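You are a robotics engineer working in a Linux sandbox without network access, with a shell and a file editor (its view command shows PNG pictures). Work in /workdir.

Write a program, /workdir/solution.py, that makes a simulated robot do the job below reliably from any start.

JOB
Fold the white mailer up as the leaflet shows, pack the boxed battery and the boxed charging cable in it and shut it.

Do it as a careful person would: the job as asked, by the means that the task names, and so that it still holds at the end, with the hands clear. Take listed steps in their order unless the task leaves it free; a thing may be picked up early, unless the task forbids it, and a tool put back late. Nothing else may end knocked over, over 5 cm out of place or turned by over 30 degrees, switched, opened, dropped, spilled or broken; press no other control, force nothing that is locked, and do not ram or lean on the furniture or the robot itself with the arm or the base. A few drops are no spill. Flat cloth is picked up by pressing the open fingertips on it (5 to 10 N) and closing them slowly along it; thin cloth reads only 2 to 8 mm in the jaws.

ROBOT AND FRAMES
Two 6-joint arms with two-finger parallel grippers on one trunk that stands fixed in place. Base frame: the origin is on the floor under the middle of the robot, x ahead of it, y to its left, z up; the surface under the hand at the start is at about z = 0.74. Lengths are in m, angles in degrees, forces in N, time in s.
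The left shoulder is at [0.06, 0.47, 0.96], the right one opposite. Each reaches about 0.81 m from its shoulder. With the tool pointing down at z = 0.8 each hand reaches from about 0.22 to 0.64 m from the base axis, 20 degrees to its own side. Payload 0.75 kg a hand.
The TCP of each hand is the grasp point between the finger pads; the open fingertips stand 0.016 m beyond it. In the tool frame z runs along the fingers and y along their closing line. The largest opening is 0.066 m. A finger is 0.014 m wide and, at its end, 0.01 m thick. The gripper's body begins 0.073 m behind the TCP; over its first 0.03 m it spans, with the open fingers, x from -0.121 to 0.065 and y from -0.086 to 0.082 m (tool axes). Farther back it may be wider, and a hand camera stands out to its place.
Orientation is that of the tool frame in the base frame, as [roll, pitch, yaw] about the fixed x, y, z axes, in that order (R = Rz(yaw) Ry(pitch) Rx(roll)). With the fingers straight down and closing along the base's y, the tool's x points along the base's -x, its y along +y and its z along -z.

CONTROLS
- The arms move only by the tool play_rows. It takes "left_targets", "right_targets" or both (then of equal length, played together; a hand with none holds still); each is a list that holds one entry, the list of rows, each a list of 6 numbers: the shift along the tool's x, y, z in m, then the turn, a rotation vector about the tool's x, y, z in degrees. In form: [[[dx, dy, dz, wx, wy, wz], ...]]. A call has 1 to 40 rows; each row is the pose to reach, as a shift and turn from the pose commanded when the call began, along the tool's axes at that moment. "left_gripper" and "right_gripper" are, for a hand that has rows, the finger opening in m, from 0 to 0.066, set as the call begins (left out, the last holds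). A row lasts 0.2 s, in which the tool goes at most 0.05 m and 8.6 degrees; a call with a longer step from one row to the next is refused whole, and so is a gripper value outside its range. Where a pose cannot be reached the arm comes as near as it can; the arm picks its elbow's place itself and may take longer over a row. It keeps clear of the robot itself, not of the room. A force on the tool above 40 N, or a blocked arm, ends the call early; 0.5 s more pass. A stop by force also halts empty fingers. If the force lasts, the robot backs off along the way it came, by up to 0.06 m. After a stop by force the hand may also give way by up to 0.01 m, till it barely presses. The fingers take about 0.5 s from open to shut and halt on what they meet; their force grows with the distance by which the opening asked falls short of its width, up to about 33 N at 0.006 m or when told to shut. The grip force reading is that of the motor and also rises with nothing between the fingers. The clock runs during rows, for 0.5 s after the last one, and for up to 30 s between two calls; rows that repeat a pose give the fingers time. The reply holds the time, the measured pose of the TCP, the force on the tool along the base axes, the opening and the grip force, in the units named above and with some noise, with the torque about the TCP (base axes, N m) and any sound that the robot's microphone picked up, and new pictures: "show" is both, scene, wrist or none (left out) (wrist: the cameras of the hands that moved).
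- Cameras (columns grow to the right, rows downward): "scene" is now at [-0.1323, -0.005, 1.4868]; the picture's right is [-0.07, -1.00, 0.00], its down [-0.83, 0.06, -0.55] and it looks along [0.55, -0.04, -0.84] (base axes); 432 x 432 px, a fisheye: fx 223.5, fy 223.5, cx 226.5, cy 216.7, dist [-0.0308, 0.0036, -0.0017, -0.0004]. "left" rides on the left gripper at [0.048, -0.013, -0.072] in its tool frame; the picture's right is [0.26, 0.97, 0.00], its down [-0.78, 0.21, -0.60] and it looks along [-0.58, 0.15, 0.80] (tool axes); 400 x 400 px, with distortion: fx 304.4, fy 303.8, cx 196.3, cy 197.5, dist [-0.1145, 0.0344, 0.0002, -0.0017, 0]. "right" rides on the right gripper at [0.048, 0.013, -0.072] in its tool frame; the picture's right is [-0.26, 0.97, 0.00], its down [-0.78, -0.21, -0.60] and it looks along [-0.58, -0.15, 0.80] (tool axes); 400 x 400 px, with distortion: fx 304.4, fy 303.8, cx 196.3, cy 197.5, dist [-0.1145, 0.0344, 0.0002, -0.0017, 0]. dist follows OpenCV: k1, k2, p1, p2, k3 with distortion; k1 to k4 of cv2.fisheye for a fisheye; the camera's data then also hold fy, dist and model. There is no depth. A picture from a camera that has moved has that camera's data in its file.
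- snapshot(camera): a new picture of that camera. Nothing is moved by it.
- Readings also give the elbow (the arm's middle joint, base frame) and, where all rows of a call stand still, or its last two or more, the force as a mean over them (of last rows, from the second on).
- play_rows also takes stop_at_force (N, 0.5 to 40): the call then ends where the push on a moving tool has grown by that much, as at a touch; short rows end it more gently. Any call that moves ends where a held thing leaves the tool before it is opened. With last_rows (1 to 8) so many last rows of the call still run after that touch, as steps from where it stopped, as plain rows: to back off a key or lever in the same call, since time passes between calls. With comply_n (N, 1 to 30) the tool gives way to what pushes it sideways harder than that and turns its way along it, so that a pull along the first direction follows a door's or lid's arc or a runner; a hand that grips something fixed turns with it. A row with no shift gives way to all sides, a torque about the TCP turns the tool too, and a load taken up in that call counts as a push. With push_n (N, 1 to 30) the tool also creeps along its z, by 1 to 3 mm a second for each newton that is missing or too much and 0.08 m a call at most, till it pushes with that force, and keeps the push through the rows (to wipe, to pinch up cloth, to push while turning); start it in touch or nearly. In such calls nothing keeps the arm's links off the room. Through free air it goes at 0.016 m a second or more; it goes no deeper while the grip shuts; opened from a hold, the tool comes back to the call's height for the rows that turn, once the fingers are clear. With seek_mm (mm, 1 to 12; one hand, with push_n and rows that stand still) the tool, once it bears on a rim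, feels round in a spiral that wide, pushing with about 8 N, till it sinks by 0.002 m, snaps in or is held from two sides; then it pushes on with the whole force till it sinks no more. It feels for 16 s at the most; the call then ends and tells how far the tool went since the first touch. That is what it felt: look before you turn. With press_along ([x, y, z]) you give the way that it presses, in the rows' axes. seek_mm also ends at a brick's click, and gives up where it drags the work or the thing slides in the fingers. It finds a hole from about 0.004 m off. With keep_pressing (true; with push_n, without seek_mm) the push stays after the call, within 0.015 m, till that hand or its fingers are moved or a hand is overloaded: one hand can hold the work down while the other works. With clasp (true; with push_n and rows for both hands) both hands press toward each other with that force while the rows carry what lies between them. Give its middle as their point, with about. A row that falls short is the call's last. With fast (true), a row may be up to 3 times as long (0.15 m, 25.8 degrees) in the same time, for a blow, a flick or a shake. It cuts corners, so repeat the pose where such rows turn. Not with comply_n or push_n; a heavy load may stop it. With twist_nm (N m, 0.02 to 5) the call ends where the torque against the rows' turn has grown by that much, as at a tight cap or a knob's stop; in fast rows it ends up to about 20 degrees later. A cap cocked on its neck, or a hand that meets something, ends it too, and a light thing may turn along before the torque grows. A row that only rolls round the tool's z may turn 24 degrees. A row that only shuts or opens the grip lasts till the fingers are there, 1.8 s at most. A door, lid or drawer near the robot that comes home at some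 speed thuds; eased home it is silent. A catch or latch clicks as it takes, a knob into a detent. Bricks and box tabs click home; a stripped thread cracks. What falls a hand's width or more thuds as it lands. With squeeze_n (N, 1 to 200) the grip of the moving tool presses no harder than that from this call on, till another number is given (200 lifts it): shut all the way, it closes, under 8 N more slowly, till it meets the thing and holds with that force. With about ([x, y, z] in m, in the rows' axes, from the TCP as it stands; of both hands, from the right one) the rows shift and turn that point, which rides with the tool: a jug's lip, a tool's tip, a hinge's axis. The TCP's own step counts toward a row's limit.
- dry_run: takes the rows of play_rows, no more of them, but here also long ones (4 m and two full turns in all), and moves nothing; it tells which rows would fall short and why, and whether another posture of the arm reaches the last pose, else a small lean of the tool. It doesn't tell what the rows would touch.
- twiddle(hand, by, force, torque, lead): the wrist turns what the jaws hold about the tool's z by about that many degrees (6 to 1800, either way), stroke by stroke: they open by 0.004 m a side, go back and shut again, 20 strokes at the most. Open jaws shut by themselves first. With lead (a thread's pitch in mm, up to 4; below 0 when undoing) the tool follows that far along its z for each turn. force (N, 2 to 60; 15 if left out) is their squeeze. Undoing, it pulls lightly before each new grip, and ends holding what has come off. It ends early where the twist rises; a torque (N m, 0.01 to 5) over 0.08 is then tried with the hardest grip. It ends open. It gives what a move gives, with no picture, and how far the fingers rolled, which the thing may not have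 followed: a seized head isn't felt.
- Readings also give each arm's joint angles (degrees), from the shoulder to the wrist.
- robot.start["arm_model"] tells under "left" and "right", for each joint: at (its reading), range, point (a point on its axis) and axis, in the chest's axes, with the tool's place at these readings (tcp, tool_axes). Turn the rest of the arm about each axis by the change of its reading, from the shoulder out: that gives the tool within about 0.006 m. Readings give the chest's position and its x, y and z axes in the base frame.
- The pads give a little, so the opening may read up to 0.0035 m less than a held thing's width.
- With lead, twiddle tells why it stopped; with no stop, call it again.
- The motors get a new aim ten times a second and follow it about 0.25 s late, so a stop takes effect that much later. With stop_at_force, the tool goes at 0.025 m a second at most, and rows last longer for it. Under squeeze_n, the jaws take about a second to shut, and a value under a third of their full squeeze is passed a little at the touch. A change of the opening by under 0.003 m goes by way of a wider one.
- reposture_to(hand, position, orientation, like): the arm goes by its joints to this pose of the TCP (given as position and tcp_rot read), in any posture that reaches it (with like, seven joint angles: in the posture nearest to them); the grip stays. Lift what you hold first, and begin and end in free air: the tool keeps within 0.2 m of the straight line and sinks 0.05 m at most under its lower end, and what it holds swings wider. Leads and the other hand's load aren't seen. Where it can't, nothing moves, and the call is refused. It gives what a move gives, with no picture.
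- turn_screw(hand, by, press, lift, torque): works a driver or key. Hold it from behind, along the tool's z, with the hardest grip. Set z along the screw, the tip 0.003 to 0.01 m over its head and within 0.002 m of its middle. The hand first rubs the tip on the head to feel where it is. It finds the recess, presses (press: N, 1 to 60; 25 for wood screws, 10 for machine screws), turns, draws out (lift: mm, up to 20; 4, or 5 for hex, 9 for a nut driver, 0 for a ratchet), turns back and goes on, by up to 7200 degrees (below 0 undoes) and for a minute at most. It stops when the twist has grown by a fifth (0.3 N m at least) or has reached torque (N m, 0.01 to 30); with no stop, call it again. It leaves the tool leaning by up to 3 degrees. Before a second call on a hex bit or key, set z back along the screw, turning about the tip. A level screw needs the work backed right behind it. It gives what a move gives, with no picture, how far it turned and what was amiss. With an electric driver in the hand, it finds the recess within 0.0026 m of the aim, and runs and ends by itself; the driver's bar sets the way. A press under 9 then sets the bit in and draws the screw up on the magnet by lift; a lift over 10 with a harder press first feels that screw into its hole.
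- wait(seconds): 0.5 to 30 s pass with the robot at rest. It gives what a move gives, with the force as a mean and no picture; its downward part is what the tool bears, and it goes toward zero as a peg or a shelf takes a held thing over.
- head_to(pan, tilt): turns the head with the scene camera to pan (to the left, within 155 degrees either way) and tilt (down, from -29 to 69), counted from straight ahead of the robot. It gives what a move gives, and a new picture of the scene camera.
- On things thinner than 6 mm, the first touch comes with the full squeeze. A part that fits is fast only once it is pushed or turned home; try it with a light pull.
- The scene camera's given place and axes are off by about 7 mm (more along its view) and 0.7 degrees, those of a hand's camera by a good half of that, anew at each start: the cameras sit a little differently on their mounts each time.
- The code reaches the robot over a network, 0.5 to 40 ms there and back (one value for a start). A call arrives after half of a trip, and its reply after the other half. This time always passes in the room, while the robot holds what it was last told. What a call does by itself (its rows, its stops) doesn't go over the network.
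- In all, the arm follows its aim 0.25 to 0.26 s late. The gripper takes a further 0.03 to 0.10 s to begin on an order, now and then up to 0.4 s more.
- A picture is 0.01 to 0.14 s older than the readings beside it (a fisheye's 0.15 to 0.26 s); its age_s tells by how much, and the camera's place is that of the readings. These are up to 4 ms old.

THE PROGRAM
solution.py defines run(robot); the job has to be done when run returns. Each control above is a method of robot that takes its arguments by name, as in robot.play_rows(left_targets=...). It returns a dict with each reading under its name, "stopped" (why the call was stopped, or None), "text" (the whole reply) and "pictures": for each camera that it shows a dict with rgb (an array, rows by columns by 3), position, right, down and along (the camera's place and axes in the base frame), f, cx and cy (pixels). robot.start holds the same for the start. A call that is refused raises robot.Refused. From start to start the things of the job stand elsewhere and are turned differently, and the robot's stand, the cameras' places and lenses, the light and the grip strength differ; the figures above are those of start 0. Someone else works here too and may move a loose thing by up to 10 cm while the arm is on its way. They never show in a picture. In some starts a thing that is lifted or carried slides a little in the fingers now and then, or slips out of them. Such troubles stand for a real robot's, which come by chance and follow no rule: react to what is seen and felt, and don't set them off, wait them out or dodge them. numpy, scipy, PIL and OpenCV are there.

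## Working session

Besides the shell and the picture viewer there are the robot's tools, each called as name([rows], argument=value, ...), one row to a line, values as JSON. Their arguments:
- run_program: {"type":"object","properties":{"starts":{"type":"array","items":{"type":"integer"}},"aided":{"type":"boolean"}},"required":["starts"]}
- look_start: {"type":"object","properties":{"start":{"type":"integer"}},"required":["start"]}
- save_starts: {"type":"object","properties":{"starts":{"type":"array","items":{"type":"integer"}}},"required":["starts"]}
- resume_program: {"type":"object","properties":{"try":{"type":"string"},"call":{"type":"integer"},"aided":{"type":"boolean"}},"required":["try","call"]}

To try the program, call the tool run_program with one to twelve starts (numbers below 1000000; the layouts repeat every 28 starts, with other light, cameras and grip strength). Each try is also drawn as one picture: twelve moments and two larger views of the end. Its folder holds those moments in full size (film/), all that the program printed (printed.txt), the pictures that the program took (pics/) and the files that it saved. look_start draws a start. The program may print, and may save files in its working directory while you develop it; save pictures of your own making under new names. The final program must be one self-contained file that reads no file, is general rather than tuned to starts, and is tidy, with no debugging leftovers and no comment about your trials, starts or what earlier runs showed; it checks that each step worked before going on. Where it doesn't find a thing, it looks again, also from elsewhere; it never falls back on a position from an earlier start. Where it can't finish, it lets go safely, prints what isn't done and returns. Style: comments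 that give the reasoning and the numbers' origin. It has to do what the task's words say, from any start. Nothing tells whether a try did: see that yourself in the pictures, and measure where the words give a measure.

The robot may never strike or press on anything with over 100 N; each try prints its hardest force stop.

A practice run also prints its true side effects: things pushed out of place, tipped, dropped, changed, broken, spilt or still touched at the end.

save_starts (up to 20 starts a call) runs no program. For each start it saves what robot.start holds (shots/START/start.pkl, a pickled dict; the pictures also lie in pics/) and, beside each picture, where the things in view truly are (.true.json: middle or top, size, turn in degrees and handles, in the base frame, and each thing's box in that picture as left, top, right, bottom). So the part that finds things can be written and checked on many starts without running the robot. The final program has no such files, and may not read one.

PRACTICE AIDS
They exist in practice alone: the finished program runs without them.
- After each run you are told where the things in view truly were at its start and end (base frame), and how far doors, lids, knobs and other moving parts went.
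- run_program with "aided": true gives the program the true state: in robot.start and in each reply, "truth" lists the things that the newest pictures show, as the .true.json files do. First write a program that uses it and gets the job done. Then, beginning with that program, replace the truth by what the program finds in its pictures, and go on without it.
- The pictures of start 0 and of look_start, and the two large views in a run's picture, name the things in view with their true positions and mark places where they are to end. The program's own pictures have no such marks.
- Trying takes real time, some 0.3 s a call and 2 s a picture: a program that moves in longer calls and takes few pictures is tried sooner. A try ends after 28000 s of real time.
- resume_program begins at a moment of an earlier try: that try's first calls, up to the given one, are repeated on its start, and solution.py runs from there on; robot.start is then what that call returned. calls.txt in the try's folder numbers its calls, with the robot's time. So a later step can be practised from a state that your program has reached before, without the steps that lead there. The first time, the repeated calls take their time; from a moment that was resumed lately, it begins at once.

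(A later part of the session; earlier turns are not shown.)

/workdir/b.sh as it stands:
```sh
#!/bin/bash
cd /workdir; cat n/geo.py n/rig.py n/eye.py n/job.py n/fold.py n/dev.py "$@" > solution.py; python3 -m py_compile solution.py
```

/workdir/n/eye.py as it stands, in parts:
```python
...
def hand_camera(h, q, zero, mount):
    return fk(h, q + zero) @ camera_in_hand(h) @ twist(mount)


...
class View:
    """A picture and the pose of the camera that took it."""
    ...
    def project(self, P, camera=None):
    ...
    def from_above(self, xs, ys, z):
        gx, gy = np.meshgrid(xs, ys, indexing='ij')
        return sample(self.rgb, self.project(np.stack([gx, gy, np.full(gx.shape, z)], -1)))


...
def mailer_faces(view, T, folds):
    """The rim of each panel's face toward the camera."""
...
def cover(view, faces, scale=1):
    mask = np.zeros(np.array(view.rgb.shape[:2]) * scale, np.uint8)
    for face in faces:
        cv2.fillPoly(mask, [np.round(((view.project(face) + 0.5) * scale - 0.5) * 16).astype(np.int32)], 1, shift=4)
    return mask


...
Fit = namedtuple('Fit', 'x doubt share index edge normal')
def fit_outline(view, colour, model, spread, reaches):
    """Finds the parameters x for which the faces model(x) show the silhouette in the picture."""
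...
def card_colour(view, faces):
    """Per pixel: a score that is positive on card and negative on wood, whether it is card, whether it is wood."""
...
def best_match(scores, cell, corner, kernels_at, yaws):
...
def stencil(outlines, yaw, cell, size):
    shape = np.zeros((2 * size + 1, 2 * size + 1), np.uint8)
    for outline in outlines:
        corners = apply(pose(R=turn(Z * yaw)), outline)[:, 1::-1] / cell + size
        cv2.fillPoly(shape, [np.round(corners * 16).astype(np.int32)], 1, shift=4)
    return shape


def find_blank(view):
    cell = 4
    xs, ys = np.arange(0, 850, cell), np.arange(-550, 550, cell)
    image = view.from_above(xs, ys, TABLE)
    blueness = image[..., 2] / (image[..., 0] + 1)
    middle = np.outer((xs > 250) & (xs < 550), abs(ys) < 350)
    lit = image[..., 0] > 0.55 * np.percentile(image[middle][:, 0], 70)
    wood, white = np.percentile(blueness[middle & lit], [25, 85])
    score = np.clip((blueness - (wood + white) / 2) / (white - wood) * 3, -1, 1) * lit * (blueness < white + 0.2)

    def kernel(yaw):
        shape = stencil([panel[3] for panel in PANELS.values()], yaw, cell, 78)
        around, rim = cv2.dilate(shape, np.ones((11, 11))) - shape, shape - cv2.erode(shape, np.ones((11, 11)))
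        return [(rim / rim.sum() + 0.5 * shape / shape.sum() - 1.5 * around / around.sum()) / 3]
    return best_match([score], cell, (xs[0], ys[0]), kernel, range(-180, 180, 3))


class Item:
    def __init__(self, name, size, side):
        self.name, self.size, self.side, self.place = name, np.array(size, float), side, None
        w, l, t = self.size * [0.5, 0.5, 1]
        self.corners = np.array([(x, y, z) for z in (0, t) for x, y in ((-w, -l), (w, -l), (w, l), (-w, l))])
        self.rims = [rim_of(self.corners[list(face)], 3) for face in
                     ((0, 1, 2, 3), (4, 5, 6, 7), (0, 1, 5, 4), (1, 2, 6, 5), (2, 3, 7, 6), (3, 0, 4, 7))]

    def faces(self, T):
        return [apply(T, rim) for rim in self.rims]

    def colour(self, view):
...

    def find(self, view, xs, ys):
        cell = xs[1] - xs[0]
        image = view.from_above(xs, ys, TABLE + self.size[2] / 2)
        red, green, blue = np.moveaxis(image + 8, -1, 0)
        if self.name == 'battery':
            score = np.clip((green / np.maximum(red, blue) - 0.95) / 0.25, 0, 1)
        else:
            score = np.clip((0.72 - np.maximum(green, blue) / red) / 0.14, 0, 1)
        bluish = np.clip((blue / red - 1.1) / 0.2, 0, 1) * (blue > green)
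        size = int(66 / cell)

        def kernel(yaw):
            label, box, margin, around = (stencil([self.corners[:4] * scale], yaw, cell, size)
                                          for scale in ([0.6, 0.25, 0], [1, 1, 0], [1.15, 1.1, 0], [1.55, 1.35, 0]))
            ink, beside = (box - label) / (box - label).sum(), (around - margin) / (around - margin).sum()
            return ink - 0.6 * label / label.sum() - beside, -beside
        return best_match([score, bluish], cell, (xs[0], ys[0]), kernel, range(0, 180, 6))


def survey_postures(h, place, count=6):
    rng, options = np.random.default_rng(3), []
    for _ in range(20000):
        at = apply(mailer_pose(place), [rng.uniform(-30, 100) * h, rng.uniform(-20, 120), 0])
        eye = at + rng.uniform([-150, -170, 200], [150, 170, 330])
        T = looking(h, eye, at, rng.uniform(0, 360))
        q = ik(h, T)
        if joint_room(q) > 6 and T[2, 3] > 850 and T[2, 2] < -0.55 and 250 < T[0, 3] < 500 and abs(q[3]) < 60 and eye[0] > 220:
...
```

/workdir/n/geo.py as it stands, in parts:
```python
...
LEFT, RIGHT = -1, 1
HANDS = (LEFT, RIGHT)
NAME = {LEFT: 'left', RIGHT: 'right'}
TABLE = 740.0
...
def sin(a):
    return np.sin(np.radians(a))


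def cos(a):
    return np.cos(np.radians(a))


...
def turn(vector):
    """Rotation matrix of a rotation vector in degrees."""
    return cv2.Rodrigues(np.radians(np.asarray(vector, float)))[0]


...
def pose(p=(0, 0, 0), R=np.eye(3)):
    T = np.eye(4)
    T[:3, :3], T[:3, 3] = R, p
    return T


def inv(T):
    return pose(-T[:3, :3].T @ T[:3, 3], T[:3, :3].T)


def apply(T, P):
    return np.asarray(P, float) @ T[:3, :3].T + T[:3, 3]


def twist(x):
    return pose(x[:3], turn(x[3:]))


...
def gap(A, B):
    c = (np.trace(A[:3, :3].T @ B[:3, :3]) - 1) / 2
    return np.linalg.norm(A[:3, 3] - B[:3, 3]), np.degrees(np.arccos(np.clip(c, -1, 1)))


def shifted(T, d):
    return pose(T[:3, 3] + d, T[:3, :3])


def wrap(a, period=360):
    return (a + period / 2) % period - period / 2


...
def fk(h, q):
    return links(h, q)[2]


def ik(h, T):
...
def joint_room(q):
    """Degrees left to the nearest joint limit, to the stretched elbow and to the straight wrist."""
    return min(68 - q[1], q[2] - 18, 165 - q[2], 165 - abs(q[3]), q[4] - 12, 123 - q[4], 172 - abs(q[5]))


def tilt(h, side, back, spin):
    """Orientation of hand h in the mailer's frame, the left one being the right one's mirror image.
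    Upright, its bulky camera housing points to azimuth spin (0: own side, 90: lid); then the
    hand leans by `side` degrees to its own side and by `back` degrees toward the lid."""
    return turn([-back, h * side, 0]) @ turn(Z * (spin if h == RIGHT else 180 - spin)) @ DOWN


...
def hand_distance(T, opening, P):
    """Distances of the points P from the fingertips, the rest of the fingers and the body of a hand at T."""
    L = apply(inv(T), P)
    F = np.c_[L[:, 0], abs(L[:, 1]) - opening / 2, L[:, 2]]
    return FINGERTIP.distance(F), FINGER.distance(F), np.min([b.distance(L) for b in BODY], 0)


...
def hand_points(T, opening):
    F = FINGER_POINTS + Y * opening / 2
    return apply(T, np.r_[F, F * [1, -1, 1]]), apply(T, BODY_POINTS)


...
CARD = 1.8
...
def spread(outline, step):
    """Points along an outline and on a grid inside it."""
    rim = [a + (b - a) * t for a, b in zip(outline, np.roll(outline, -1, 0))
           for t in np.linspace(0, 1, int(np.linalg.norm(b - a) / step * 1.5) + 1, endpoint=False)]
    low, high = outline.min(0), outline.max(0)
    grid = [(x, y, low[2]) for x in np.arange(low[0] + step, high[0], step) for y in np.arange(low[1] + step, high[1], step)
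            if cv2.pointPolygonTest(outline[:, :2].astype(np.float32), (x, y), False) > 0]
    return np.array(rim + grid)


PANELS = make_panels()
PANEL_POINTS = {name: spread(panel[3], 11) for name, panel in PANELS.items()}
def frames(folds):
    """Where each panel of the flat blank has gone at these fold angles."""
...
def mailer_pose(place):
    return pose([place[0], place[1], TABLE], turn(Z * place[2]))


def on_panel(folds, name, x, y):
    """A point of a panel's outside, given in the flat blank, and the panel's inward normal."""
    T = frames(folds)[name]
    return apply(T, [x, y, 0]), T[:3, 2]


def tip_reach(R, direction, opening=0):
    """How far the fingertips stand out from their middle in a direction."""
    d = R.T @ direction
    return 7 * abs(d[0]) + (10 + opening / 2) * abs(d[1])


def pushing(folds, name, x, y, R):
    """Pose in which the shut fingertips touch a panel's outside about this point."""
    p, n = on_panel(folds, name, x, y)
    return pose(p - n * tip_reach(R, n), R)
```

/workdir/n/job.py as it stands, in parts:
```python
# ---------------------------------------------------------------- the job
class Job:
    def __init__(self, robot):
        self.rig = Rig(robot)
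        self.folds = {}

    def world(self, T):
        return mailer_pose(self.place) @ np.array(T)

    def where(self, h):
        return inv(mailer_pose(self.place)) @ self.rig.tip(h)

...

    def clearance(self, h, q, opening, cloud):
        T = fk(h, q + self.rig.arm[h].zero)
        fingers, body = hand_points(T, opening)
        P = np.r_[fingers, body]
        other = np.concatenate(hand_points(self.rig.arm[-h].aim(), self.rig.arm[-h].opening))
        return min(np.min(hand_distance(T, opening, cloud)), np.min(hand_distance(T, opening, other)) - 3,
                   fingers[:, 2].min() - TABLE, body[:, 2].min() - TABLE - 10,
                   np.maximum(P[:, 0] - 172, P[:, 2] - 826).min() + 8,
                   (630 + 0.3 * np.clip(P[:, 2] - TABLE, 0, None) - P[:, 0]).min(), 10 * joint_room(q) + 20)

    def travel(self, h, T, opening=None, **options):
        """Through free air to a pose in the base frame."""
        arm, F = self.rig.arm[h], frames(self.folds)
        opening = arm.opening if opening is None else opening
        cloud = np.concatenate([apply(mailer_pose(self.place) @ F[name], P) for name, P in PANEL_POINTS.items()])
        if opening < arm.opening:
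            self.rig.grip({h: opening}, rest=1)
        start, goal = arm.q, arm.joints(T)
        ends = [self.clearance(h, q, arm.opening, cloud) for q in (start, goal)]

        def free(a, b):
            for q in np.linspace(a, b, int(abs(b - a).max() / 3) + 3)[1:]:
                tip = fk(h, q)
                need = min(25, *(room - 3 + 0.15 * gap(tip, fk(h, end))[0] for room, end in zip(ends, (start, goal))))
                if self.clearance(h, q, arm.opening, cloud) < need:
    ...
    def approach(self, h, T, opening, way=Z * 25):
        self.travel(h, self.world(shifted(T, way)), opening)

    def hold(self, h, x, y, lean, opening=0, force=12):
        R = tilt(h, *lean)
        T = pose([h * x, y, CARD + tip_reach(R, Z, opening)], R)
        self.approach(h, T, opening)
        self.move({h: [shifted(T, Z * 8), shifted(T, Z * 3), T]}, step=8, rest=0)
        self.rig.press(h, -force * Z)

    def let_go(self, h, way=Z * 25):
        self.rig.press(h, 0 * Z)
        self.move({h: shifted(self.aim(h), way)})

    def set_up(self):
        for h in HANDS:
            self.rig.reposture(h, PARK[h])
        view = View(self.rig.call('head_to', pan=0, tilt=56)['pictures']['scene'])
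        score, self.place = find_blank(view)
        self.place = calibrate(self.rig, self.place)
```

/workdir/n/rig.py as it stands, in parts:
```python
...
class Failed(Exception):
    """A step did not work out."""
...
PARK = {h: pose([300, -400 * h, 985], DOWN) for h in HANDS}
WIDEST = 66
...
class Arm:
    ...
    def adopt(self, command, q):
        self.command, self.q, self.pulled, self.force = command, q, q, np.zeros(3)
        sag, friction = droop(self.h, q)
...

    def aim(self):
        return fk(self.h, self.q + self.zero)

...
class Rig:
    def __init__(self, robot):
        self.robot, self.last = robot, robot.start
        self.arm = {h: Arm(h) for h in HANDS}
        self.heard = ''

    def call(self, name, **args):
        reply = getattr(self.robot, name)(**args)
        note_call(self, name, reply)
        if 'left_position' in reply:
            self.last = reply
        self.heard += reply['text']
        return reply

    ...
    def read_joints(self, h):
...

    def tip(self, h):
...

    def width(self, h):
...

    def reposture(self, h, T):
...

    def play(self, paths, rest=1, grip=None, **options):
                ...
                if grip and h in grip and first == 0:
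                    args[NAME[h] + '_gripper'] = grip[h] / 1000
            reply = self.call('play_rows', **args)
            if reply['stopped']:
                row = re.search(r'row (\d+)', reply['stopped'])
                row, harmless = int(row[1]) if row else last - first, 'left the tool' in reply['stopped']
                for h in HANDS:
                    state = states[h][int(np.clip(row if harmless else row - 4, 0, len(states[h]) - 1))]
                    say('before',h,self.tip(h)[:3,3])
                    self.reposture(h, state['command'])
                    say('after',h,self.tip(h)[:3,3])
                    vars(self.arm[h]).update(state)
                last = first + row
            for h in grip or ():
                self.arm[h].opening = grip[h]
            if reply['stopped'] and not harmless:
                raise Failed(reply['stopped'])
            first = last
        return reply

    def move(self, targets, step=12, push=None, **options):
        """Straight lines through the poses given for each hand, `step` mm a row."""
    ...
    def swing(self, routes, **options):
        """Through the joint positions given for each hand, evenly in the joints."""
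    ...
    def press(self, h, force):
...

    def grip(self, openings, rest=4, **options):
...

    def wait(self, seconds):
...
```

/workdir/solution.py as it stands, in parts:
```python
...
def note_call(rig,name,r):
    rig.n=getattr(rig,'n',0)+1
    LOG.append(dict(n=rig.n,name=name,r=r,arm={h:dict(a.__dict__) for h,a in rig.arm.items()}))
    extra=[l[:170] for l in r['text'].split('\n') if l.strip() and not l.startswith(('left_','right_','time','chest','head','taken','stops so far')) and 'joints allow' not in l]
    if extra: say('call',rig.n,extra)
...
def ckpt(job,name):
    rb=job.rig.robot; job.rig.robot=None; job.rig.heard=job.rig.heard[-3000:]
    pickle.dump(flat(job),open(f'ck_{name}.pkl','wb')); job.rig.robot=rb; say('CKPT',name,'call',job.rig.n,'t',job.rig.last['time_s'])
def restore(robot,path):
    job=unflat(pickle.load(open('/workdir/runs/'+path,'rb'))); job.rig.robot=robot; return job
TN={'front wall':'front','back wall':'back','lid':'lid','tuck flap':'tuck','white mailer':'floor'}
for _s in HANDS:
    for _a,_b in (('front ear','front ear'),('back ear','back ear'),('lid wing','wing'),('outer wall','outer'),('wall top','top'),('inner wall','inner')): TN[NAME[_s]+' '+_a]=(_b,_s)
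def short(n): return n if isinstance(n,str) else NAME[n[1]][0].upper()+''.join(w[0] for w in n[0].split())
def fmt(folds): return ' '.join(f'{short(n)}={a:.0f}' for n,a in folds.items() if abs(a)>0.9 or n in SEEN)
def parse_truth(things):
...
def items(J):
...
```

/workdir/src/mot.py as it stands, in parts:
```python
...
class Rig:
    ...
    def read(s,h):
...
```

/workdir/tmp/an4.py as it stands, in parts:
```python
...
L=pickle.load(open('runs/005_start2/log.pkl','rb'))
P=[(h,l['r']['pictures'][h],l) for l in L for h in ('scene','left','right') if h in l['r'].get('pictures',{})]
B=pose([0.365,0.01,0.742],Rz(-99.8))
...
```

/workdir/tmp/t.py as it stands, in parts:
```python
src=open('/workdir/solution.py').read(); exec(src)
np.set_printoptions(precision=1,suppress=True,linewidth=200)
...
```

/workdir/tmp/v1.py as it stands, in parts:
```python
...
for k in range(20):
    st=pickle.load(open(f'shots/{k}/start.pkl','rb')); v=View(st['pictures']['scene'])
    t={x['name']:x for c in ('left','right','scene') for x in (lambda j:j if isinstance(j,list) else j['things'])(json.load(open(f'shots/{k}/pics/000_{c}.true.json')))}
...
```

View /workdir/runs/070_start5/film.png

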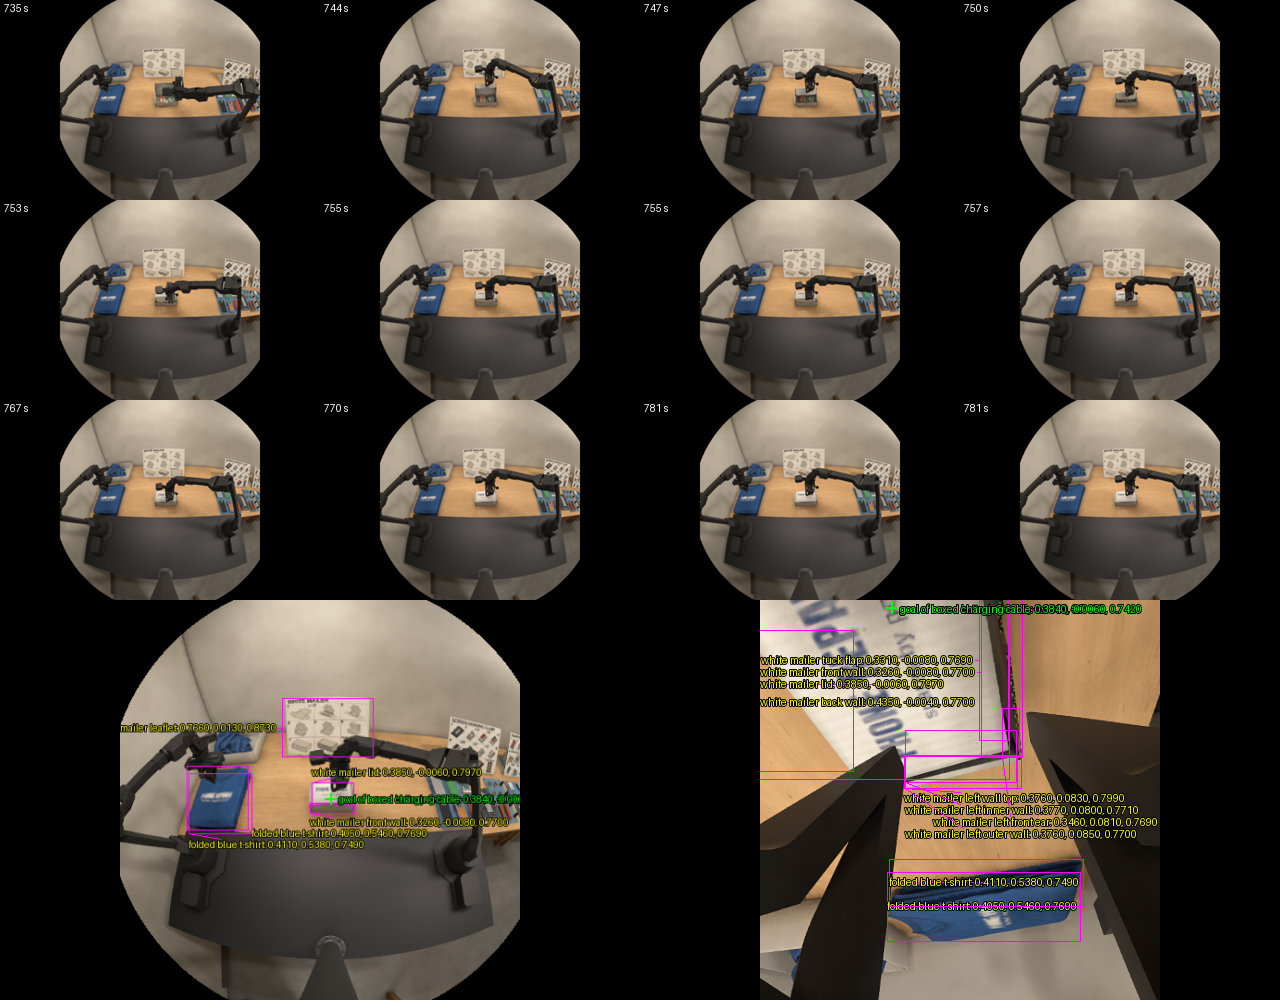

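```bash
cd /workdir; for r in 050 051; do echo "#### $r"; awk '/^def main/{p=1} p' runs/${r}_start5/solution.py | cut -c1-220; cut -c1-170 runs/${r}_start5/out.txt | head -24; done; echo; cut -c1-170 runs/062_start5/out.txt | head -44; cat runs/070_start5/printed.txt | cut -c1-400 | tail; cat design.py | head -60
```

```text
#### 050
def main(robot):
    J=restore(robot,'049_start5/ck_back.pkl'); g=J.rig; h=LEFT
    J.let_go(RIGHT)
    pinch_front(J,RIGHT)
    ear(J,h,'back',155); ear(J,h,'front',135)
    ckpt(J,'ears')
    side_up(J,h)
    ckpt(J,'stop')
    F=lambda a,b:{h:J.world(pose())[:3,:3]@[-h*a,0,-b]}
    go(J,h,[lead(h,82,66,0,0)],'s1',step=2,push=F(5,4),rest=2)
    go(J,h,[lead(h,79,61,-8,0)],'s2',step=2,push=F(4,8),rest=2)
    ckpt(J,'stroke')
T 111 pinched e[-1.1 -1.2  1.3] w2 F[-8. -9.  5.] moved [-1.4  3.3  1.7] front=90 back=84 Lbe=-12 Rbe=-10
Traceback (most recent call last):
  File "solution.py", line 768, in run
    try: main(robot)
         ~~~~^^^^^^^
  File "solution.py", line 819, in main
    ear(J,h,'back',155); ear(J,h,'front',135)
    ~~~^^^^^^^^^^^^^^^^
  File "solution.py", line 799, in ear
    J.approach(h,P(a0,0)[0],0,np.array([h*15,0,20]))
    ~~~~~~~~~~^^^^^^^^^^^^^^^^^^^^^^^^^^^^^^^^^^^^^^
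  File "solution.py", line 649, in approach
    self.travel(h, self.world(shifted(T, way)), opening)
    ~~~~~~~~~~~^^^^^^^^^^^^^^^^^^^^^^^^^^^^^^^^^^^^^^^^^
  File "solution.py", line 636, in travel
    raise Failed(f'no free way for the {NAME[h]} hand')
<run_path>.Failed: no free way for the left hand

#### 051
def main(robot):
    J=restore(robot,'049_start5/ck_back.pkl'); g=J.rig; h=LEFT
    J.let_go(RIGHT)
    pinch_front(J,RIGHT)
    ear(J,h,'back',155); ear(J,h,'front',135)
    ckpt(J,'ears')
    side_up(J,h)
    ckpt(J,'stop')
    F=lambda a,b:{h:J.world(pose())[:3,:3]@[-h*a,0,-b]}
    go(J,h,[lead(h,82,66,0,0)],'s1',step=2,push=F(5,4),rest=2)
    go(J,h,[lead(h,79,61,-8,0)],'s2',step=2,push=F(4,8),rest=2)
    ckpt(J,'stroke')
T 110 over moved [ 0.8  0.9 -0. ] front=69 back=88 Lbe=-12
T 112 to e[ 0.5 -1.1 -1.3] w12 F[-8. -9.  4.] moved [12.3  3.   3.9] back=87
T 114 soft moved [-6.9 -2.8 -2.9] front=88 back=86
T 116 hard moved [-0.2 -0.  -0.1] 
T 121 ('back ear', -1) e[-2.5 -1.1 -2.1] w0 F[-6.  8.  8.] moved [-0.3 -0.  -0. ] front=89 back=88 Lbe=141 Rbe=-10
T 125 rest e[-0.1 -0.6 -0. ] w0 F[  8.  -7. -11.] moved [ 0.1  0.  -0.4] back=83 Lbe=82
T 130 ('front ear', -1) e[-1.8  0.3 -0.4] w0 F[-7. 10.  8.] moved [ 2.4 -1.4 -1.8] Lfe=132
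T 134 rest e[0.3 0.5 0.5] w0 F[  9.  -8. -12.] moved [-1.2  0.8  0.5] Lfe=77
CKPT ears call 135 t 290.8
catch ('inner', -1) 2.9 [ 1.4  0.3 -1.3]
T 140 pass1 moved [-0.4 -0.4  0.6] front=90 Lt=14 Li=23
T 142 pass2 moved [-1.1 -0.2  0.8] Lt=-0 Li=7
T 145 62 e[-0.6  1.3  4.2] w0 F[-5.  6.  5.] moved [-0.2 -0.6  0.1] Lt=14 Li=49
T 148 up e[-0.2 -0.7  1.6] w0 F[-9. 11.  4.] moved [0.7 0.6 0.8] front=88 back=82 Lfe=89 Lbe=88 Lo=83 Lt=12 Li=59
T 152 back e[ 0.2 -0.8  1.3] w0 F[ 10. -11.  -4.] moved [-0.5  0.2 -0. ] Lfe=85 Lo=44 Lt=1 Li=32
T 155 down e[ 1.  -1.7  0.5] w0 F[-8.  8.  5.] moved [ 0. -0.  0.] front=88
T 158 stop e[-0.3  0.3  1.5] w0 F[-9. 14.  2.] moved [0.1 0.1 0. ] Lo=88 Lt=3 Li=36
CKPT stop call 158 t 334.2
T 161 s1 e[ 6.5 -4.3 -1.6] w0 F[-7. 17.  3.] moved [-1.   0.3  0.7] Lo=90 Lt=23 Li=60
T 164 s2 e[ 6.2 -2.3 -1.2] w0 F[-5. 14. 11.] moved [-0.  0.  0.] Lt=53 Li=50
CKPT stroke call 164 t 337.4

catch ('inner', -1) 2.6 [ 1.6  0.2 -1.4]
T 140 pass1 moved [-0.4 -0.5  0.6] front=90 back=83 Lfe=77 Lt=14 Li=22
T 142 pass2 moved [-0.7 -0.3  0.6] Lt=-0 Li=6
T 145 62 e[-1.2  1.3  2.8] w0 F[-6.  8.  2.] moved [-0.2 -0.7  0. ] Lbe=82 Lt=15 Li=47
T 148 up e[ 0.5 -0.7  1.3] w0 F[-10.  12.   3.] moved [1.4 0.3 0.2] front=87 back=82 Lfe=89 Lbe=88 Lo=83 Lt=12 Li=60
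T 152 back e[ 0.8 -0.4  1.1] w0 F[ 10. -10.  -3.] moved [-0.4  0.1  0.5] Lfe=85 Lo=44 Lt=1 Li=33
T 155 nudge e[-0.5  0.9  0.9] w0 F[15. -8. -4.] moved [-1.6  0.9  0.4] front=89 back=92 lid=4 Lw=5 Lo=42
T 157 nudged e[-0.4 -0.9  0.4] w0 F[-14.   7.   2.] moved [-0.4  0.   0.4] back=89 lid=2 Lw=2
T 162 stop e[-0.3 -0.2  2.1] w0 F[-9. 13.  2.] moved [-0.1  0.4 -0. ] back=87 Lfe=89 Lo=88 Lt=3 Li=38
T 165 s1 e[ 5.8 -3.  -1.1] w0 F[-6. 17.  4.] moved [-0.7  0.   0.4] Lo=90 Lt=17 Li=62
T 168 s2 e[ 6.  -2.1 -3.4] w0 F[-3. 13.  9.] moved [-0. -0. -0.] Lo=90 Lt=83 Li=40
T 171 s3 e[ 4.4 -2.8 -3.8] w0 F[ 6. -8. 16.] moved [-0.3  0.6 -0. ] Lo=88 Lt=96 Li=30
T 175 free e[-0.2 -0.6  1.3] w0 F[ 10. -14.  -4.] moved [-0.  0. -0.] Lbe=84 Lo=50 Lt=54 Li=34
T 178 open e[ 0.6 -0.7  0.5] w42 F[  9. -11.  -5.] moved [ 0.  -0.2 -0.1] 
T 181 arc e[-0.7 -0.4  0.3] w42 F[-8. 12.  4.] moved [-0.1  0.1  0.1] back=86 Lbe=88 Lo=77 Lt=69 Li=40
T 184 d e[ 1.4 -0.3  2.8] w43 F[-9. 16.  5.] moved [ 0.2 -0.3 -0.4] Lo=90 Lt=63 Li=38
T 187 e e[1.5 1.  4.6] w42 F[-8. 20.  6.] moved [ 0.2 -0.5 -0.4] Lt=83 Li=49
T 190 centre e[ 0.9 -1.   1.1] w42 F[  9. -15.  -9.] moved [ 0.  -0.1  0.3] Lo=89 Lt=91 Li=65
CKPT centre-1 call 190 t 378.3
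T 192 shut 5.8 moved [0.3 1.7 0.2] Lo=90 Lt=74 Li=106
T 194 eased 6.3 moved [ 0. -0.  0.] 
call 195 ['heard: click, click']
T 197 down e[ 0.2 -1.1 -1.5] w6 F[ 1. -4. 10.] moved [-0.2 -0.   0.1] Lt=89 Li=91
T 201 up e[-1.3  0.9  0.9] w24 F[ -1.   2. -10.] moved [-0.1  0.1 -0. ] 
T 204 unpinched moved [-6.4 -3.2 -3. ] lid=0
CKPT left call 205 t 396.7
T 213 pinched e[ 1.2 -0.6  1.1] w2 F[-8. 10.  5.] moved [-0.   0.   0.9] Rbe=-10
T 218 ('back ear', 1) e[ 1.9 -0.8 -2.7] w0 F[-6. -9.  7.] moved [ 1.1 -1.  -0.3] Lbe=89 Rbe=128
T 222 rest e[ 1.  -1.2 -1. ] w0 F[-3. -1. -9.] moved [0.6 0.1 0.5] Rbe=75
T 227 ('front ear', 1) e[ 1.7 -0.8 -1.6] w0 F[ -6. -10.   8.] moved [0.6 0.2 0.1] Rfe=129
T 231 rest e[ 0.8 -0.2 -0.1] w0 F[  8.   7. -10.] moved [ 0.2 -0.2 -0.2] Rfe=75
CKPT ears call 232 t 459.0
catch ('inner', 1) 1.8 [ 2.   0.8 -1.1]
T 237 pass1 moved [-0.2  0.1  0.2] front=90 Rt=14 Ri=24
T 239 pass2 moved [-0.2 -0.2  0.2] Rt=-0 Ri=7
T 242 62 e[1.1 1.4 2.9] w0 F[ -9. -10.   3.] moved [0.2 0.6 0.4] Rt=14 Ri=48
T 245 up e[ 0.1 -0.8 -1. ] w0 F[ -7. -12.   3.] moved [ 0.3 -0.2 -0.1] Rt=-1 Ri=27
T 249 back e[-0.1 -0.2  1.6] w0 F[10.  9. -4.] moved [ 0.1 -0.2 -0.1] 
T 254 stop e[ 0.8 -0.9 -0.4] w0 F[ -7. -13.   1.] moved [-0.1 -0.1  0. ] 
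T 257 s1 e[-10.1  -9.8  -4. ] w0 F[ -7. -14.   1.] moved [-0.  0. -0.] 
HANDS 258 19
T 260 s2 e[ -5.4 -11.9 -13.6] w0 F[ -7. -16.   2.] moved [ 0. -0.  0.] 
HANDS 261 19
T 263 s3 e[  4.1 -11.9 -20.9] w0 F[-4. -5.  2.] moved [-0.2  0.  -0.1] Lt=89 Rfe=65
exec(open('/workdir/n/geo.py').read()); exec(open('/workdir/n/fold.py').read())
np.set_printoptions(precision=1,suppress=True,linewidth=200)
from scipy.optimize import differential_evolution
PLACE=(345,0,-90)
def cloud(folds):
    F=frames(folds); return {n:apply(F[n],P) for n,P in PANEL_POINTS.items()}
class State:
    """one moment: folds, and which panels each hand's tip may touch"""
    def __init__(s,folds,touch={},near={}):
        s.folds=folds; c=cloud(folds); s.P=np.concatenate(list(c.values()))
        s.names=[n for n in c for _ in c[n]]
        s.touch={h:np.array([n in touch.get(h,()) for n in s.names]) for h in HANDS}
        s.near={h:np.array([n in near.get(h,()) for n in s.names]) for h in HANDS}
        s.up=s.P[:,2]>4
def margins(st,hands,place=PLACE):
    """hands: {h:(T,opening)} in box frame -> dict of margins, 1 = just enough"""
    B=mailer_pose(place); m={}; pts={}
    for h,(T,w) in hands.items():
        n=NAME[h][0]; q=ik(h,B@T); m[n+'q']=joint_room(q)/10
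        t,f,b=hand_distance(T,w,st.P); tc=st.touch[h]; nr=st.near[h]; o=st.up&~tc&~nr
        if o.any():
            for k,d,need in (('tip',t,6),('fing',f,7),('body',b,12)):
                i=np.argmin(np.where(o,d,999)); m[f'{n}{k}:{st.names[i]}']=d[i]/need
        if (tc&st.up).any(): m[n+'fing*']=(f[tc&st.up].min()+3)/5; m[n+'body*']=b[tc&st.up].min()/10
        if (nr&st.up).any(): m[n+'body+']=b[nr&st.up].min()/10
        F,Bd=hand_points(T,w); pts[h]=np.r_[F,Bd]
        m[n+'table']=Bd[:,2].min()/28; m[n+'ftable']=(F[np.r_[0:len(F)]%len(FINGER_POINTS)>=8,2].min()+2)/6
        W=apply(B,pts[h]); m[n+'plat']=np.maximum(W[:,0]-172,W[:,2]-826).min()/10
        m[n+'leaf']=(635+np.clip(W[:,2]-740,0,300)*0.3-W[:,0]).min()/20
    if len(hands)==2:
        m['hands']=min(min(d.min() for d in hand_distance(hands[h][0],hands[h][1],pts[-h])) for h in HANDS)/20
    return m
def score(seq,places=(PLACE,),show=False):
    allm=[]
    for i,(st,hands) in enumerate(seq):
        for pl in places: allm+=[(v,k,i) for k,v in margins(st,hands,pl).items()]
    v=np.array([a[0] for a in allm])
    if show:
        seen=set(); out=[]
        for a in sorted(allm,key=lambda a:a[0]):
            if a[1] not in seen and a[0]<2.2: seen.add(a[1]); out.append(f'{a[1]}@{a[2]}={a[0]:.1f}')
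        print('  ',' '.join(out[:9]))
    return -np.log(np.exp(-3*np.clip(v,-20,9)).sum())/3
def optimise(build,bounds,n=2500,seed=0,pen=None,x0=None):
    lo,hi=np.array(bounds,float).T; rng=np.random.default_rng(seed)
    f=lambda x:score(build(x))-(pen(x) if pen else 0)
    k=30; pop=lo+(hi-lo)*rng.random((k*3,len(lo)))
    if x0 is not None: pop[0]=x0
    val=np.array([f(x) for x in pop]); i=np.argsort(-val)[:k]; pop,val=pop[i],val[i]
    for it in range(n):
        j=it%k; a,b=rng.choice(k,2,replace=False); best=pop[np.argsort(-val)[rng.integers(6)]]
        x=pop[j]+rng.uniform(.4,.9)*(best-pop[j]+pop[a]-pop[b]); x=np.clip(np.where(rng.random(len(x))<.85,x,pop[j]),lo,hi)
        v=f(x)
        if v>val[j]: pop[j],val[j]=x,v
    x=pop[val.argmax()].round(); print('best',round(val.max(),2),[int(v) for v in x]); score(build(x),show=True); return x
def draw(seq,path='/workdir/tmp/a.png',views=((-60,30),(0,0),(90,0)),size=260):
    rows=[]
    for az,el in views:
        V=turn(X*(-90+el))@turn(Z*az); row=[]
        for st,hands in seq:
```

```bash
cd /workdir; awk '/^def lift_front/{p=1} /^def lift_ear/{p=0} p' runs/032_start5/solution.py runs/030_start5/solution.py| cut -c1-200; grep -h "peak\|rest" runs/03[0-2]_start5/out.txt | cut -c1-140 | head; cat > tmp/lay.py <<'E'
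import json,numpy as np
np.set_printoptions(precision=0,suppress=True,linewidth=220)
for k in range(20):
    t={x['name']:x for c in ('left','right','scene') for x in (lambda j:j if isinstance(j,list) else j['things'])(json.load(open(f'shots/{k}/pics/000_{c}.true.json')))}
    tr=lambda n:np.r_[np.array(t[n]['centre'][:2])*1000,t[n]['yaw']] if n in t else None
    if k==0: print({n:np.array(x.get('size',[0]))*1000 for n,x in t.items() if 'white mailer ' not in n})
    print(k,tr('white mailer'),tr('boxed battery'),tr('boxed charging cable'),tr('mailer leaflet'),tr('folded blue t-shirt'))
E
python3 tmp/lay.py
```

```text
def lift_front(J):
    g=J.rig; h=LEFT
    J.hold(RIGHT,57,44,29,31,56); truth(J,'held',('left',))
    s=catch_edge(J,h,'front',-45,58,(5,12,0))
    L=lambda *k:lifting(h,J.folds,'front',-45,k,s)
    go(J,h,L((0,50,5,12,0),(45,50,10,5,0),(75,44,15,-4,3)),'75',step=5)
    s=0
    go(J,h,L((75,44,15,-4,3),(110,44,22,-2,3)),'110',step=6)
    go(J,h,L((110,44,22,-2,3),(152,46,29,2,3)),'152',step=6)
    g.wait(6); truth(J,'wait',('left',))
    go(J,h,L((152,46,29,2,3),(110,46,22,-2,3),(68,48,15,-4,3)),'rest',('left','scene'),step=8)
  T 61 rest e[-1.7 -0.7  0.6] place [347.2  -0.5 -90.7] err [-0.1 -0.  -0.1] tilt 0 front=86 Lfe=-8 Rfe=-8
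  T 71 rest e[ 0.  -1.4  0.8] place [347.8  -0.6 -91. ] err [ 0. -0. -0.] tilt 0 front=86 Lbe=62 Rfe=-8
{'white mailer': array([181., 107.,   2.]), 'boxed battery': array([52., 84., 16.]), 'boxed charging cable': array([46., 80., 18.])}
0 [354.  -3. -66.] [ 414. -304. -157.] [ 390.  247. -104.] None None
1 [ 297. -115. -110.] [ 449. -424.  -97.] [310. 158.  93.] None None
2 [ 365.   10. -100.] [ 450. -310.  -30.] [344. 289.  66.] None None
3 [351.  -7. -56.] [ 363. -340.  131.] [379. 253.  56.] None None
4 [ 288.   27. -111.] [ 321. -375. -117.] [510. 336. -18.] None None
5 [304.  -8. -81.] [ 323. -343.  127.] [296. 302. 161.] None None
6 [333. -18. -74.] [ 557. -361.   66.] [316. 289.  64.] None None
7 [ 349.  -92. -108.] [ 298. -350.   45.] [504. 246.  80.] None None
8 [337. -63. -89.] [ 456. -395.  -55.] [ 355.  252. -154.] None None
9 [ 350.    7. -124.] [ 399. -312.   23.] [253. 338. -25.] None None
10 [ 405.  -83. -123.] [ 500. -357.  164.] [536. 292.  81.] None None
11 [ 356.   86. -102.] [ 336. -231.  -92.] [ 383.  418. -177.] None None
12 [297.  68. -91.] [ 538. -212.  123.] [521. 329.  27.] None None
13 [335.  20. -86.] [ 378. -295.  -40.] [254. 341. 105.] None None
14 [330. -20. -94.] [ 405. -374. -169.] [379. 264. -90.] None None
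15 [346. -71. -78.] [ 334. -367.  120.] [355. 241. 125.] None None
16 [311. -53. -81.] [ 417. -309.  -11.] [273. 239.  72.] None None
17 [358. -87. -90.] [ 325. -464.  175.] [469. 268. -71.] None None
18 [340. -35. -99.] [ 527. -253.  -64.] [428. 258.  62.] None None
19 [347. -59. -66.] [ 391. -461.  129.] [ 289.  207. -110.] None None
```

```bash
cd /workdir; export OMP_NUM_THREADS=1; cat > tmp/v2.py <<'E'
import json,pickle,time
exec(open('n/geo.py').read()); exec(open('n/eye.py').read())
ims=[]
for k in (0,1,11,16,19,15,8,3,14):
    st=pickle.load(open(f'shots/{k}/start.pkl','rb')); v=View(st['pictures']['scene'])
    im=v.from_above(np.arange(750,150,-3.),np.arange(640,-640,-3.),TABLE).clip(0,255).astype(np.uint8).copy()
    for y in (-400,-235,235,400): cv2.line(im,(int((640-y)/3),0),(int((640-y)/3),200),(255,0,0),1)
    cv2.putText(im,str(k),(4,16),0,0.6,(255,0,0),2); ims.append(im)
cv2.imwrite('tmp/a.png',np.vstack([np.hstack(ims[i:i+3]) for i in (0,3,6)])[...,::-1])
E
python3 tmp/v2.py
```

```text
(no output)
```

View /workdir/tmp/a.png

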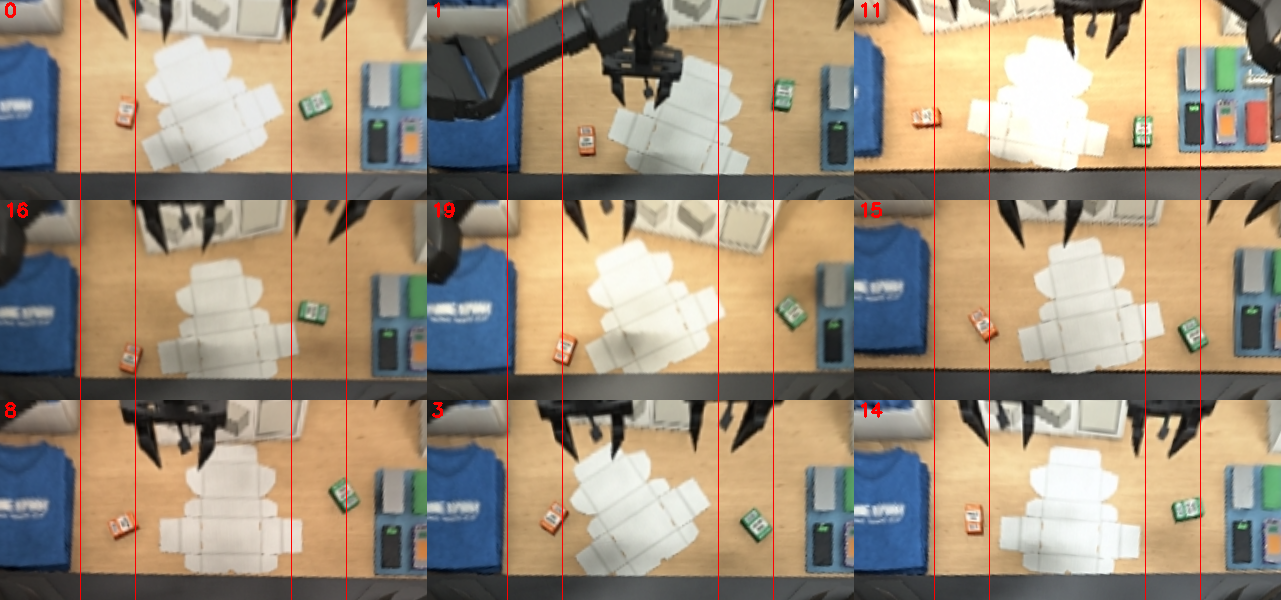

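```bash
cd /workdir; mkdir -p m; cp n/geo.py n/rig.py n/eye.py m/; python3 - <<'E'
s=open('m/eye.py').read()
a=s.index('def find_blank'); b=s.index('class Item')
s=s[:a]+'''def card_map(view, xs, ys):
    """The table from above: 1 on white card, -1 on wood, 0 on anything else."""
    red, _, blue = np.moveaxis(view.from_above(xs, ys, TABLE) + 1, -1, 0)
    middle = np.outer((xs > 250) & (xs < 550), abs(ys) < 350)
    lit = red > 0.55 * np.percentile(red[middle], 70)
    wood, white = np.percentile((blue / red)[middle & lit], [25, 92])
    return np.clip((blue / red - (wood + white) / 2) / (white - wood) * 3, -1, 1) * lit * (blue / red < white + 0.2)


def find_mailer(view, folds, near, yaws):
    cell, eye = 4, view.camera[:3, 3]
    xs, ys = np.arange(0, 850, cell), np.arange(-550, 550, cell)

    def kernel(yaw):
        faces = mailer_faces(view, mailer_pose([*near, yaw]), folds)
        shape = stencil([eye + (P - eye) * (TABLE - eye[2]) / (P[:, 2:] - eye[2]) - [*near, 0] for P in faces], 0, cell, 78)
        around, rim = cv2.dilate(shape, np.ones((11, 11))) - shape, shape - cv2.erode(shape, np.ones((11, 11)))
        return [(rim / rim.sum() + 0.5 * shape / shape.sum() - 1.5 * around / around.sum()) / 3]
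    return best_match([card_map(view, xs, ys)], cell, (xs[0], ys[0]), kernel, yaws)


def table_edge(view):
    xs, ys = np.arange(170, 560, 2), np.arange(-340, 340, 4)
    wood = (card_map(view, xs, ys) < -0.5).mean(1)
    return xs[np.argmax(wood > 0.3)]


def fit_mailer(view, place, folds, guesses, loose, reaches):
    """The mailer's place and fold angles in a picture: (place, folds, fit), or None."""
    def state(x):
        return place + x[:3], {**folds, **{name: folds[name] + a for name, a in zip(loose, x[3:])}}

    def model(x):
        at, angles = state(x)
        return mailer_faces(view, mailer_pose(at), angles)
    colour = card_colour(view, mailer_faces(view, mailer_pose(place), folds))
    vote = colour[..., 1] - colour[..., 2]
    folds = max(({**folds, **guess} for guess in guesses),
                key=lambda angles: (cover(view, mailer_faces(view, mailer_pose(place), angles)) * vote).sum())
    fit = fit_outline(view, colour, model, [8, 8, 3] + [3] * len(loose), reaches)
    return fit and (*state(fit.x), fit)


'''+s[b:]
s=s.rstrip()+'''


def blank_edges(view, place, reaches):
    """Points of the flat blank's outline, where the picture shows them and the outline's normals there."""
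    T = mailer_pose(place)
    faces = mailer_faces(view, T, {})

    def model(x):
        return [apply(view.camera @ twist(x) @ inv(view.camera), face) for face in faces]
    fit = fit_outline(view, card_colour(view, faces), model, [10, 10, 10, 3, 3, 3], reaches)
    if fit and fit.share > 0.7 and len(fit.index) > 50:
        return apply(inv(T), np.concatenate(faces))[fit.index], fit.edge, fit.normal
    return None


def calibrate(rig, place):
    shots = []
    for h in HANDS:
        for q in survey_postures(h, place):
            shots.append((h, View(rig.swing({h: [q]}, show='wrist')['pictures'][NAME[h]]), rig.read_joints(h)))
        rig.swing({h: [ik(h, PARK[h])]})
    spread, x = np.tile([1.5] * 6 + [3, 3, 5, 0.4, 0.4, 0.4], 2), np.zeros(27)

    def camera(x, h, q):
        return hand_camera(h, q, *x[:24].reshape(2, 2, 6)[HANDS.index(h)])

    def errors(x):
        return np.concatenate([x[:24] / spread * 1.5] + [
            ((view.project(apply(mailer_pose(place + x[24:]), P), camera(x, h, q)) - edge) * normal).sum(1)
            for h, view, q, (P, edge, normal) in good])
    for reaches in ((40, 30, 20, 10, 5, 3), (20, 10, 5, 3)):
        good = []
        for h, view, q in shots:
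            view.camera = camera(x, h, q)
            edges = blank_edges(view, place + x[24:], reaches)
            good += [(h, view, q, edges)] if edges else []
        if not good:
            return None
        fit = least_squares(errors, x, loss='soft_l1', f_scale=0.7)
        x = fit.x
        say('calibrated', len(good), np.median(abs(fit.fun)).round(2), place + x[24:])
    if min(sum(shot[0] == h for shot in good) for h in HANDS) < 4 or np.median(abs(fit.fun)) > 0.7:
        return None
    for h, (zero, mount) in zip(HANDS, x[:24].reshape(2, 2, 6)):
        rig.arm[h].zero, rig.arm[h].mount = zero, mount
    return place + x[24:]
'''
open('m/eye.py','w').write(s)
s=open('m/rig.py').read()
s=s.replace("                    say('before',h,self.tip(h)[:3,3])\n","").replace("                    say('after',h,self.tip(h)[:3,3])\n","")
s=s.replace("        self.heard = ''\n","        self.clicks = 0\n").replace("        self.heard += reply['text']\n","        self.clicks += ''.join(re.findall('heard:.*', reply['text'])).count('click')\n")
s+='''
    def view(self, h):
        arm, picture = self.arm[h], self.call('snapshot', camera=NAME[h])['pictures'][NAME[h]]
        return View(picture, hand_camera(h, self.read_joints(h), arm.zero, arm.mount))
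'''
open('m/rig.py','w').write(s)
s=open('n/job.py').read()
a=s.index('    def set_up')
s=s[:a].replace('''        self.folds = {}
''','''        self.place, self.folds = None, {}
        self.items = [Item('battery', (52, 84, 16), RIGHT), Item('cable', (46, 80, 18), LEFT)]
        self.scene_error = np.eye(4)
''').replace('''        cloud = np.concatenate([apply(mailer_pose(self.place) @ F[name], P) for name, P in PANEL_POINTS.items()])
''','''        cloud = np.concatenate([apply(mailer_pose(self.place) @ F[name], P) for name, P in PANEL_POINTS.items()]
                               + [P for item in self.items if item.place is not None for P in item.faces()[1:2]])
''')+'''    def park(self, *hands):
        for h in hands:
            if gap(self.rig.arm[h].aim(), PARK[h])[0] > 1:
                self.travel(h, PARK[h])

    def scene(self):
        view = View(self.rig.call('snapshot', camera='scene')['pictures']['scene'])
        view.camera = self.scene_error @ view.camera
        return view

    def scenes(self):
        """Pictures of the head's camera: straight ahead and, for as long as more are asked for, turned aside."""
        yield self.scene()
        for pan in (20, -20):
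            self.rig.call('head_to', pan=pan, tilt=50)
            view = self.scene()
            self.rig.call('head_to', pan=0, tilt=HEAD_TILT)
            yield view

    def sight(self):
        """Finds the mailer anywhere on the table with the head's camera."""
        near, yaws = (self.place[:2], self.place[2] + np.arange(-45, 46, 3)) if self.folds else ((350, 0), range(-180, 180, 3))
        for view in self.scenes():
            score, place = find_mailer(view, self.folds, near, yaws)
            found = fit_mailer(view, place, self.folds, [{}], [], (5, 3, 2))
            say('sight', round(score, 2), found and (found[0], round(found[2].share, 2)))
            if found and score > 0.35 and found[2].share > 0.6:
                self.place = found[0]
                return
        raise Failed('the mailer is not to be seen')

    def look(self, h, guesses=({},), out=130):
        """Measures the mailer's place and its folds with hand h's camera."""
        for attempt, (x, y, z, spin) in enumerate([(out, -40, 185, 150), (out + 30, -20, 215, 165), (out, -40, 185, 150)]):
            if attempt == 2:
                self.sight()
            self.travel(h, self.world(pose([h * x, y, z], tilt(h, 0, 0, spin))), WIDEST)
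            loose = [name for name, angle in {**self.folds, **guesses[0]}.items() if angle != 90]
            view = self.rig.view(h)
            found = fit_mailer(view, self.place, self.folds, guesses, loose, (24, 12, 6, 3))
            found = audit_look(self, h, view, guesses, loose, found)
            if found and found[2].share > 0.6 and max(found[2].doubt[:3]) < 2:
                self.place, self.folds = found[:2]
                return
        raise Failed('the mailer does not look as it should')
'''
s=s.replace("class Job:","HEAD_TILT = 56\n\n\nclass Job:")
open('m/job.py','w').write(s)
s=open('m/eye.py').read()
s=s.replace('''    def faces(self, T):
        return [apply(T, rim) for rim in self.rims]
''','''    def faces(self, T=None):
        return [apply(mailer_pose(self.place) if T is None else T, rim) for rim in self.rims]
''').replace('''    def find(self, view, xs, ys):
        cell = xs[1] - xs[0]
        image = view.from_above(xs, ys, TABLE + self.size[2] / 2)
''','''    def find(self, view, xs, ys, ruled_out=()):
        cell = xs[1] - xs[0]
        image = view.from_above(xs, ys, TABLE + self.size[2] * 0.75)
        for x, y, _ in ruled_out:
            image[np.hypot(xs[:, None] - x, ys - y) < 45] = 0
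''').replace('''(xs[0], ys[0]), kernel, range(0, 180, 6))
''','''(xs[0], ys[0]), kernel, range(0, 180, 6))

    def measure(self, view, near, height=0):
        """Its place on a level surface from a hand camera's picture, or None."""
        score, place = self.find(view, near[0] + np.arange(-160, 160, 2.), near[1] + np.arange(-160, 160, 2.))
        fit = fit_outline(view, self.colour(view), lambda x: self.faces(shifted(mailer_pose(place + x), Z * height)),
                          [6, 6, 6], (16, 8, 4))
        audit_item(self, view, score, place, fit)
        return place + fit.x if fit and score > 0.2 and fit.share > 0.5 and max(fit.doubt) < 2 else None
''')
open('m/eye.py','w').write(s)
E
cat > m/fold.py <<'E'


# ---------------------------------------------------------------- laying out
def set_up(job):
    for h in HANDS:
        job.rig.reposture(h, PARK[h])
    job.rig.call('head_to', pan=0, tilt=HEAD_TILT)
    job.sight()
    for _ in range(3):
        before = job.place
        place = calibrate(job.rig, before)
        job.sight()
        if place is not None and max(abs(job.place - before)) < 2.5:
            job.scene_error, job.place = mailer_pose(place) @ inv(mailer_pose(job.place)), place
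            job.home = np.array([np.clip(table_edge(job.scene()) + 125, 345, 370), 0, -90.])
            audit(job, f'set up, home {job.home} scene error {place - before}')
            return
    raise Failed('the hand cameras did not make out the flat mailer')


def square_up(job):
    for attempt in range(8):
        if all(abs(job.place - job.home) < [6, 8, 2.5]):
            return
        clear_way(job)
        start, R = job.place, {h: tilt(h, 20, 0, 0) for h in HANDS}
        for h in HANDS:
            job.approach(h, pose([h * 75, 85, CARD + tip_reach(R[h], Z)], R[h]), 0)
        job.sight()
        if max(abs(job.place - start)) < 12:
            job.place = start
            for h in HANDS:
                job.hold(h, 75, 85, (20, 0, 0), force=5)
            on, goal = {h: job.aim(h) for h in HANDS}, start + (job.home - start) * (1.25 if attempt else 1)
            job.rig.move({h: [mailer_pose(p) @ on[h] for p in np.linspace(start, goal, 6)[1:]] for h in HANDS}, step=5)
            job.place = goal
            for h in HANDS:
                job.let_go(h)
        job.park(*HANDS)
        job.sight()
        audit(job, 'dragged')
    raise Failed('the flat mailer would not slide')


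# ---------------------------------------------------------------- folding
def keyed(knots, step=9):
    """Rows at even steps of the first column, interpolated between the knots."""
    knots = np.array(knots, float)
    return [knots[0]] + [k for a, b in zip(knots, knots[1:]) for k in np.linspace(a, b, int(abs(b[0] - a[0]) / step) + 2)[1:]]


def leading(R, p, direction, opening=0):
    """Pose that puts the outer edge of the finger that leads in this direction at p."""
    return pose(p - R[:, 1] * (10 + opening / 2) * np.sign(R[:, 1] @ direction), R)


def lifting(job, h, name, across, knots, sink=0):
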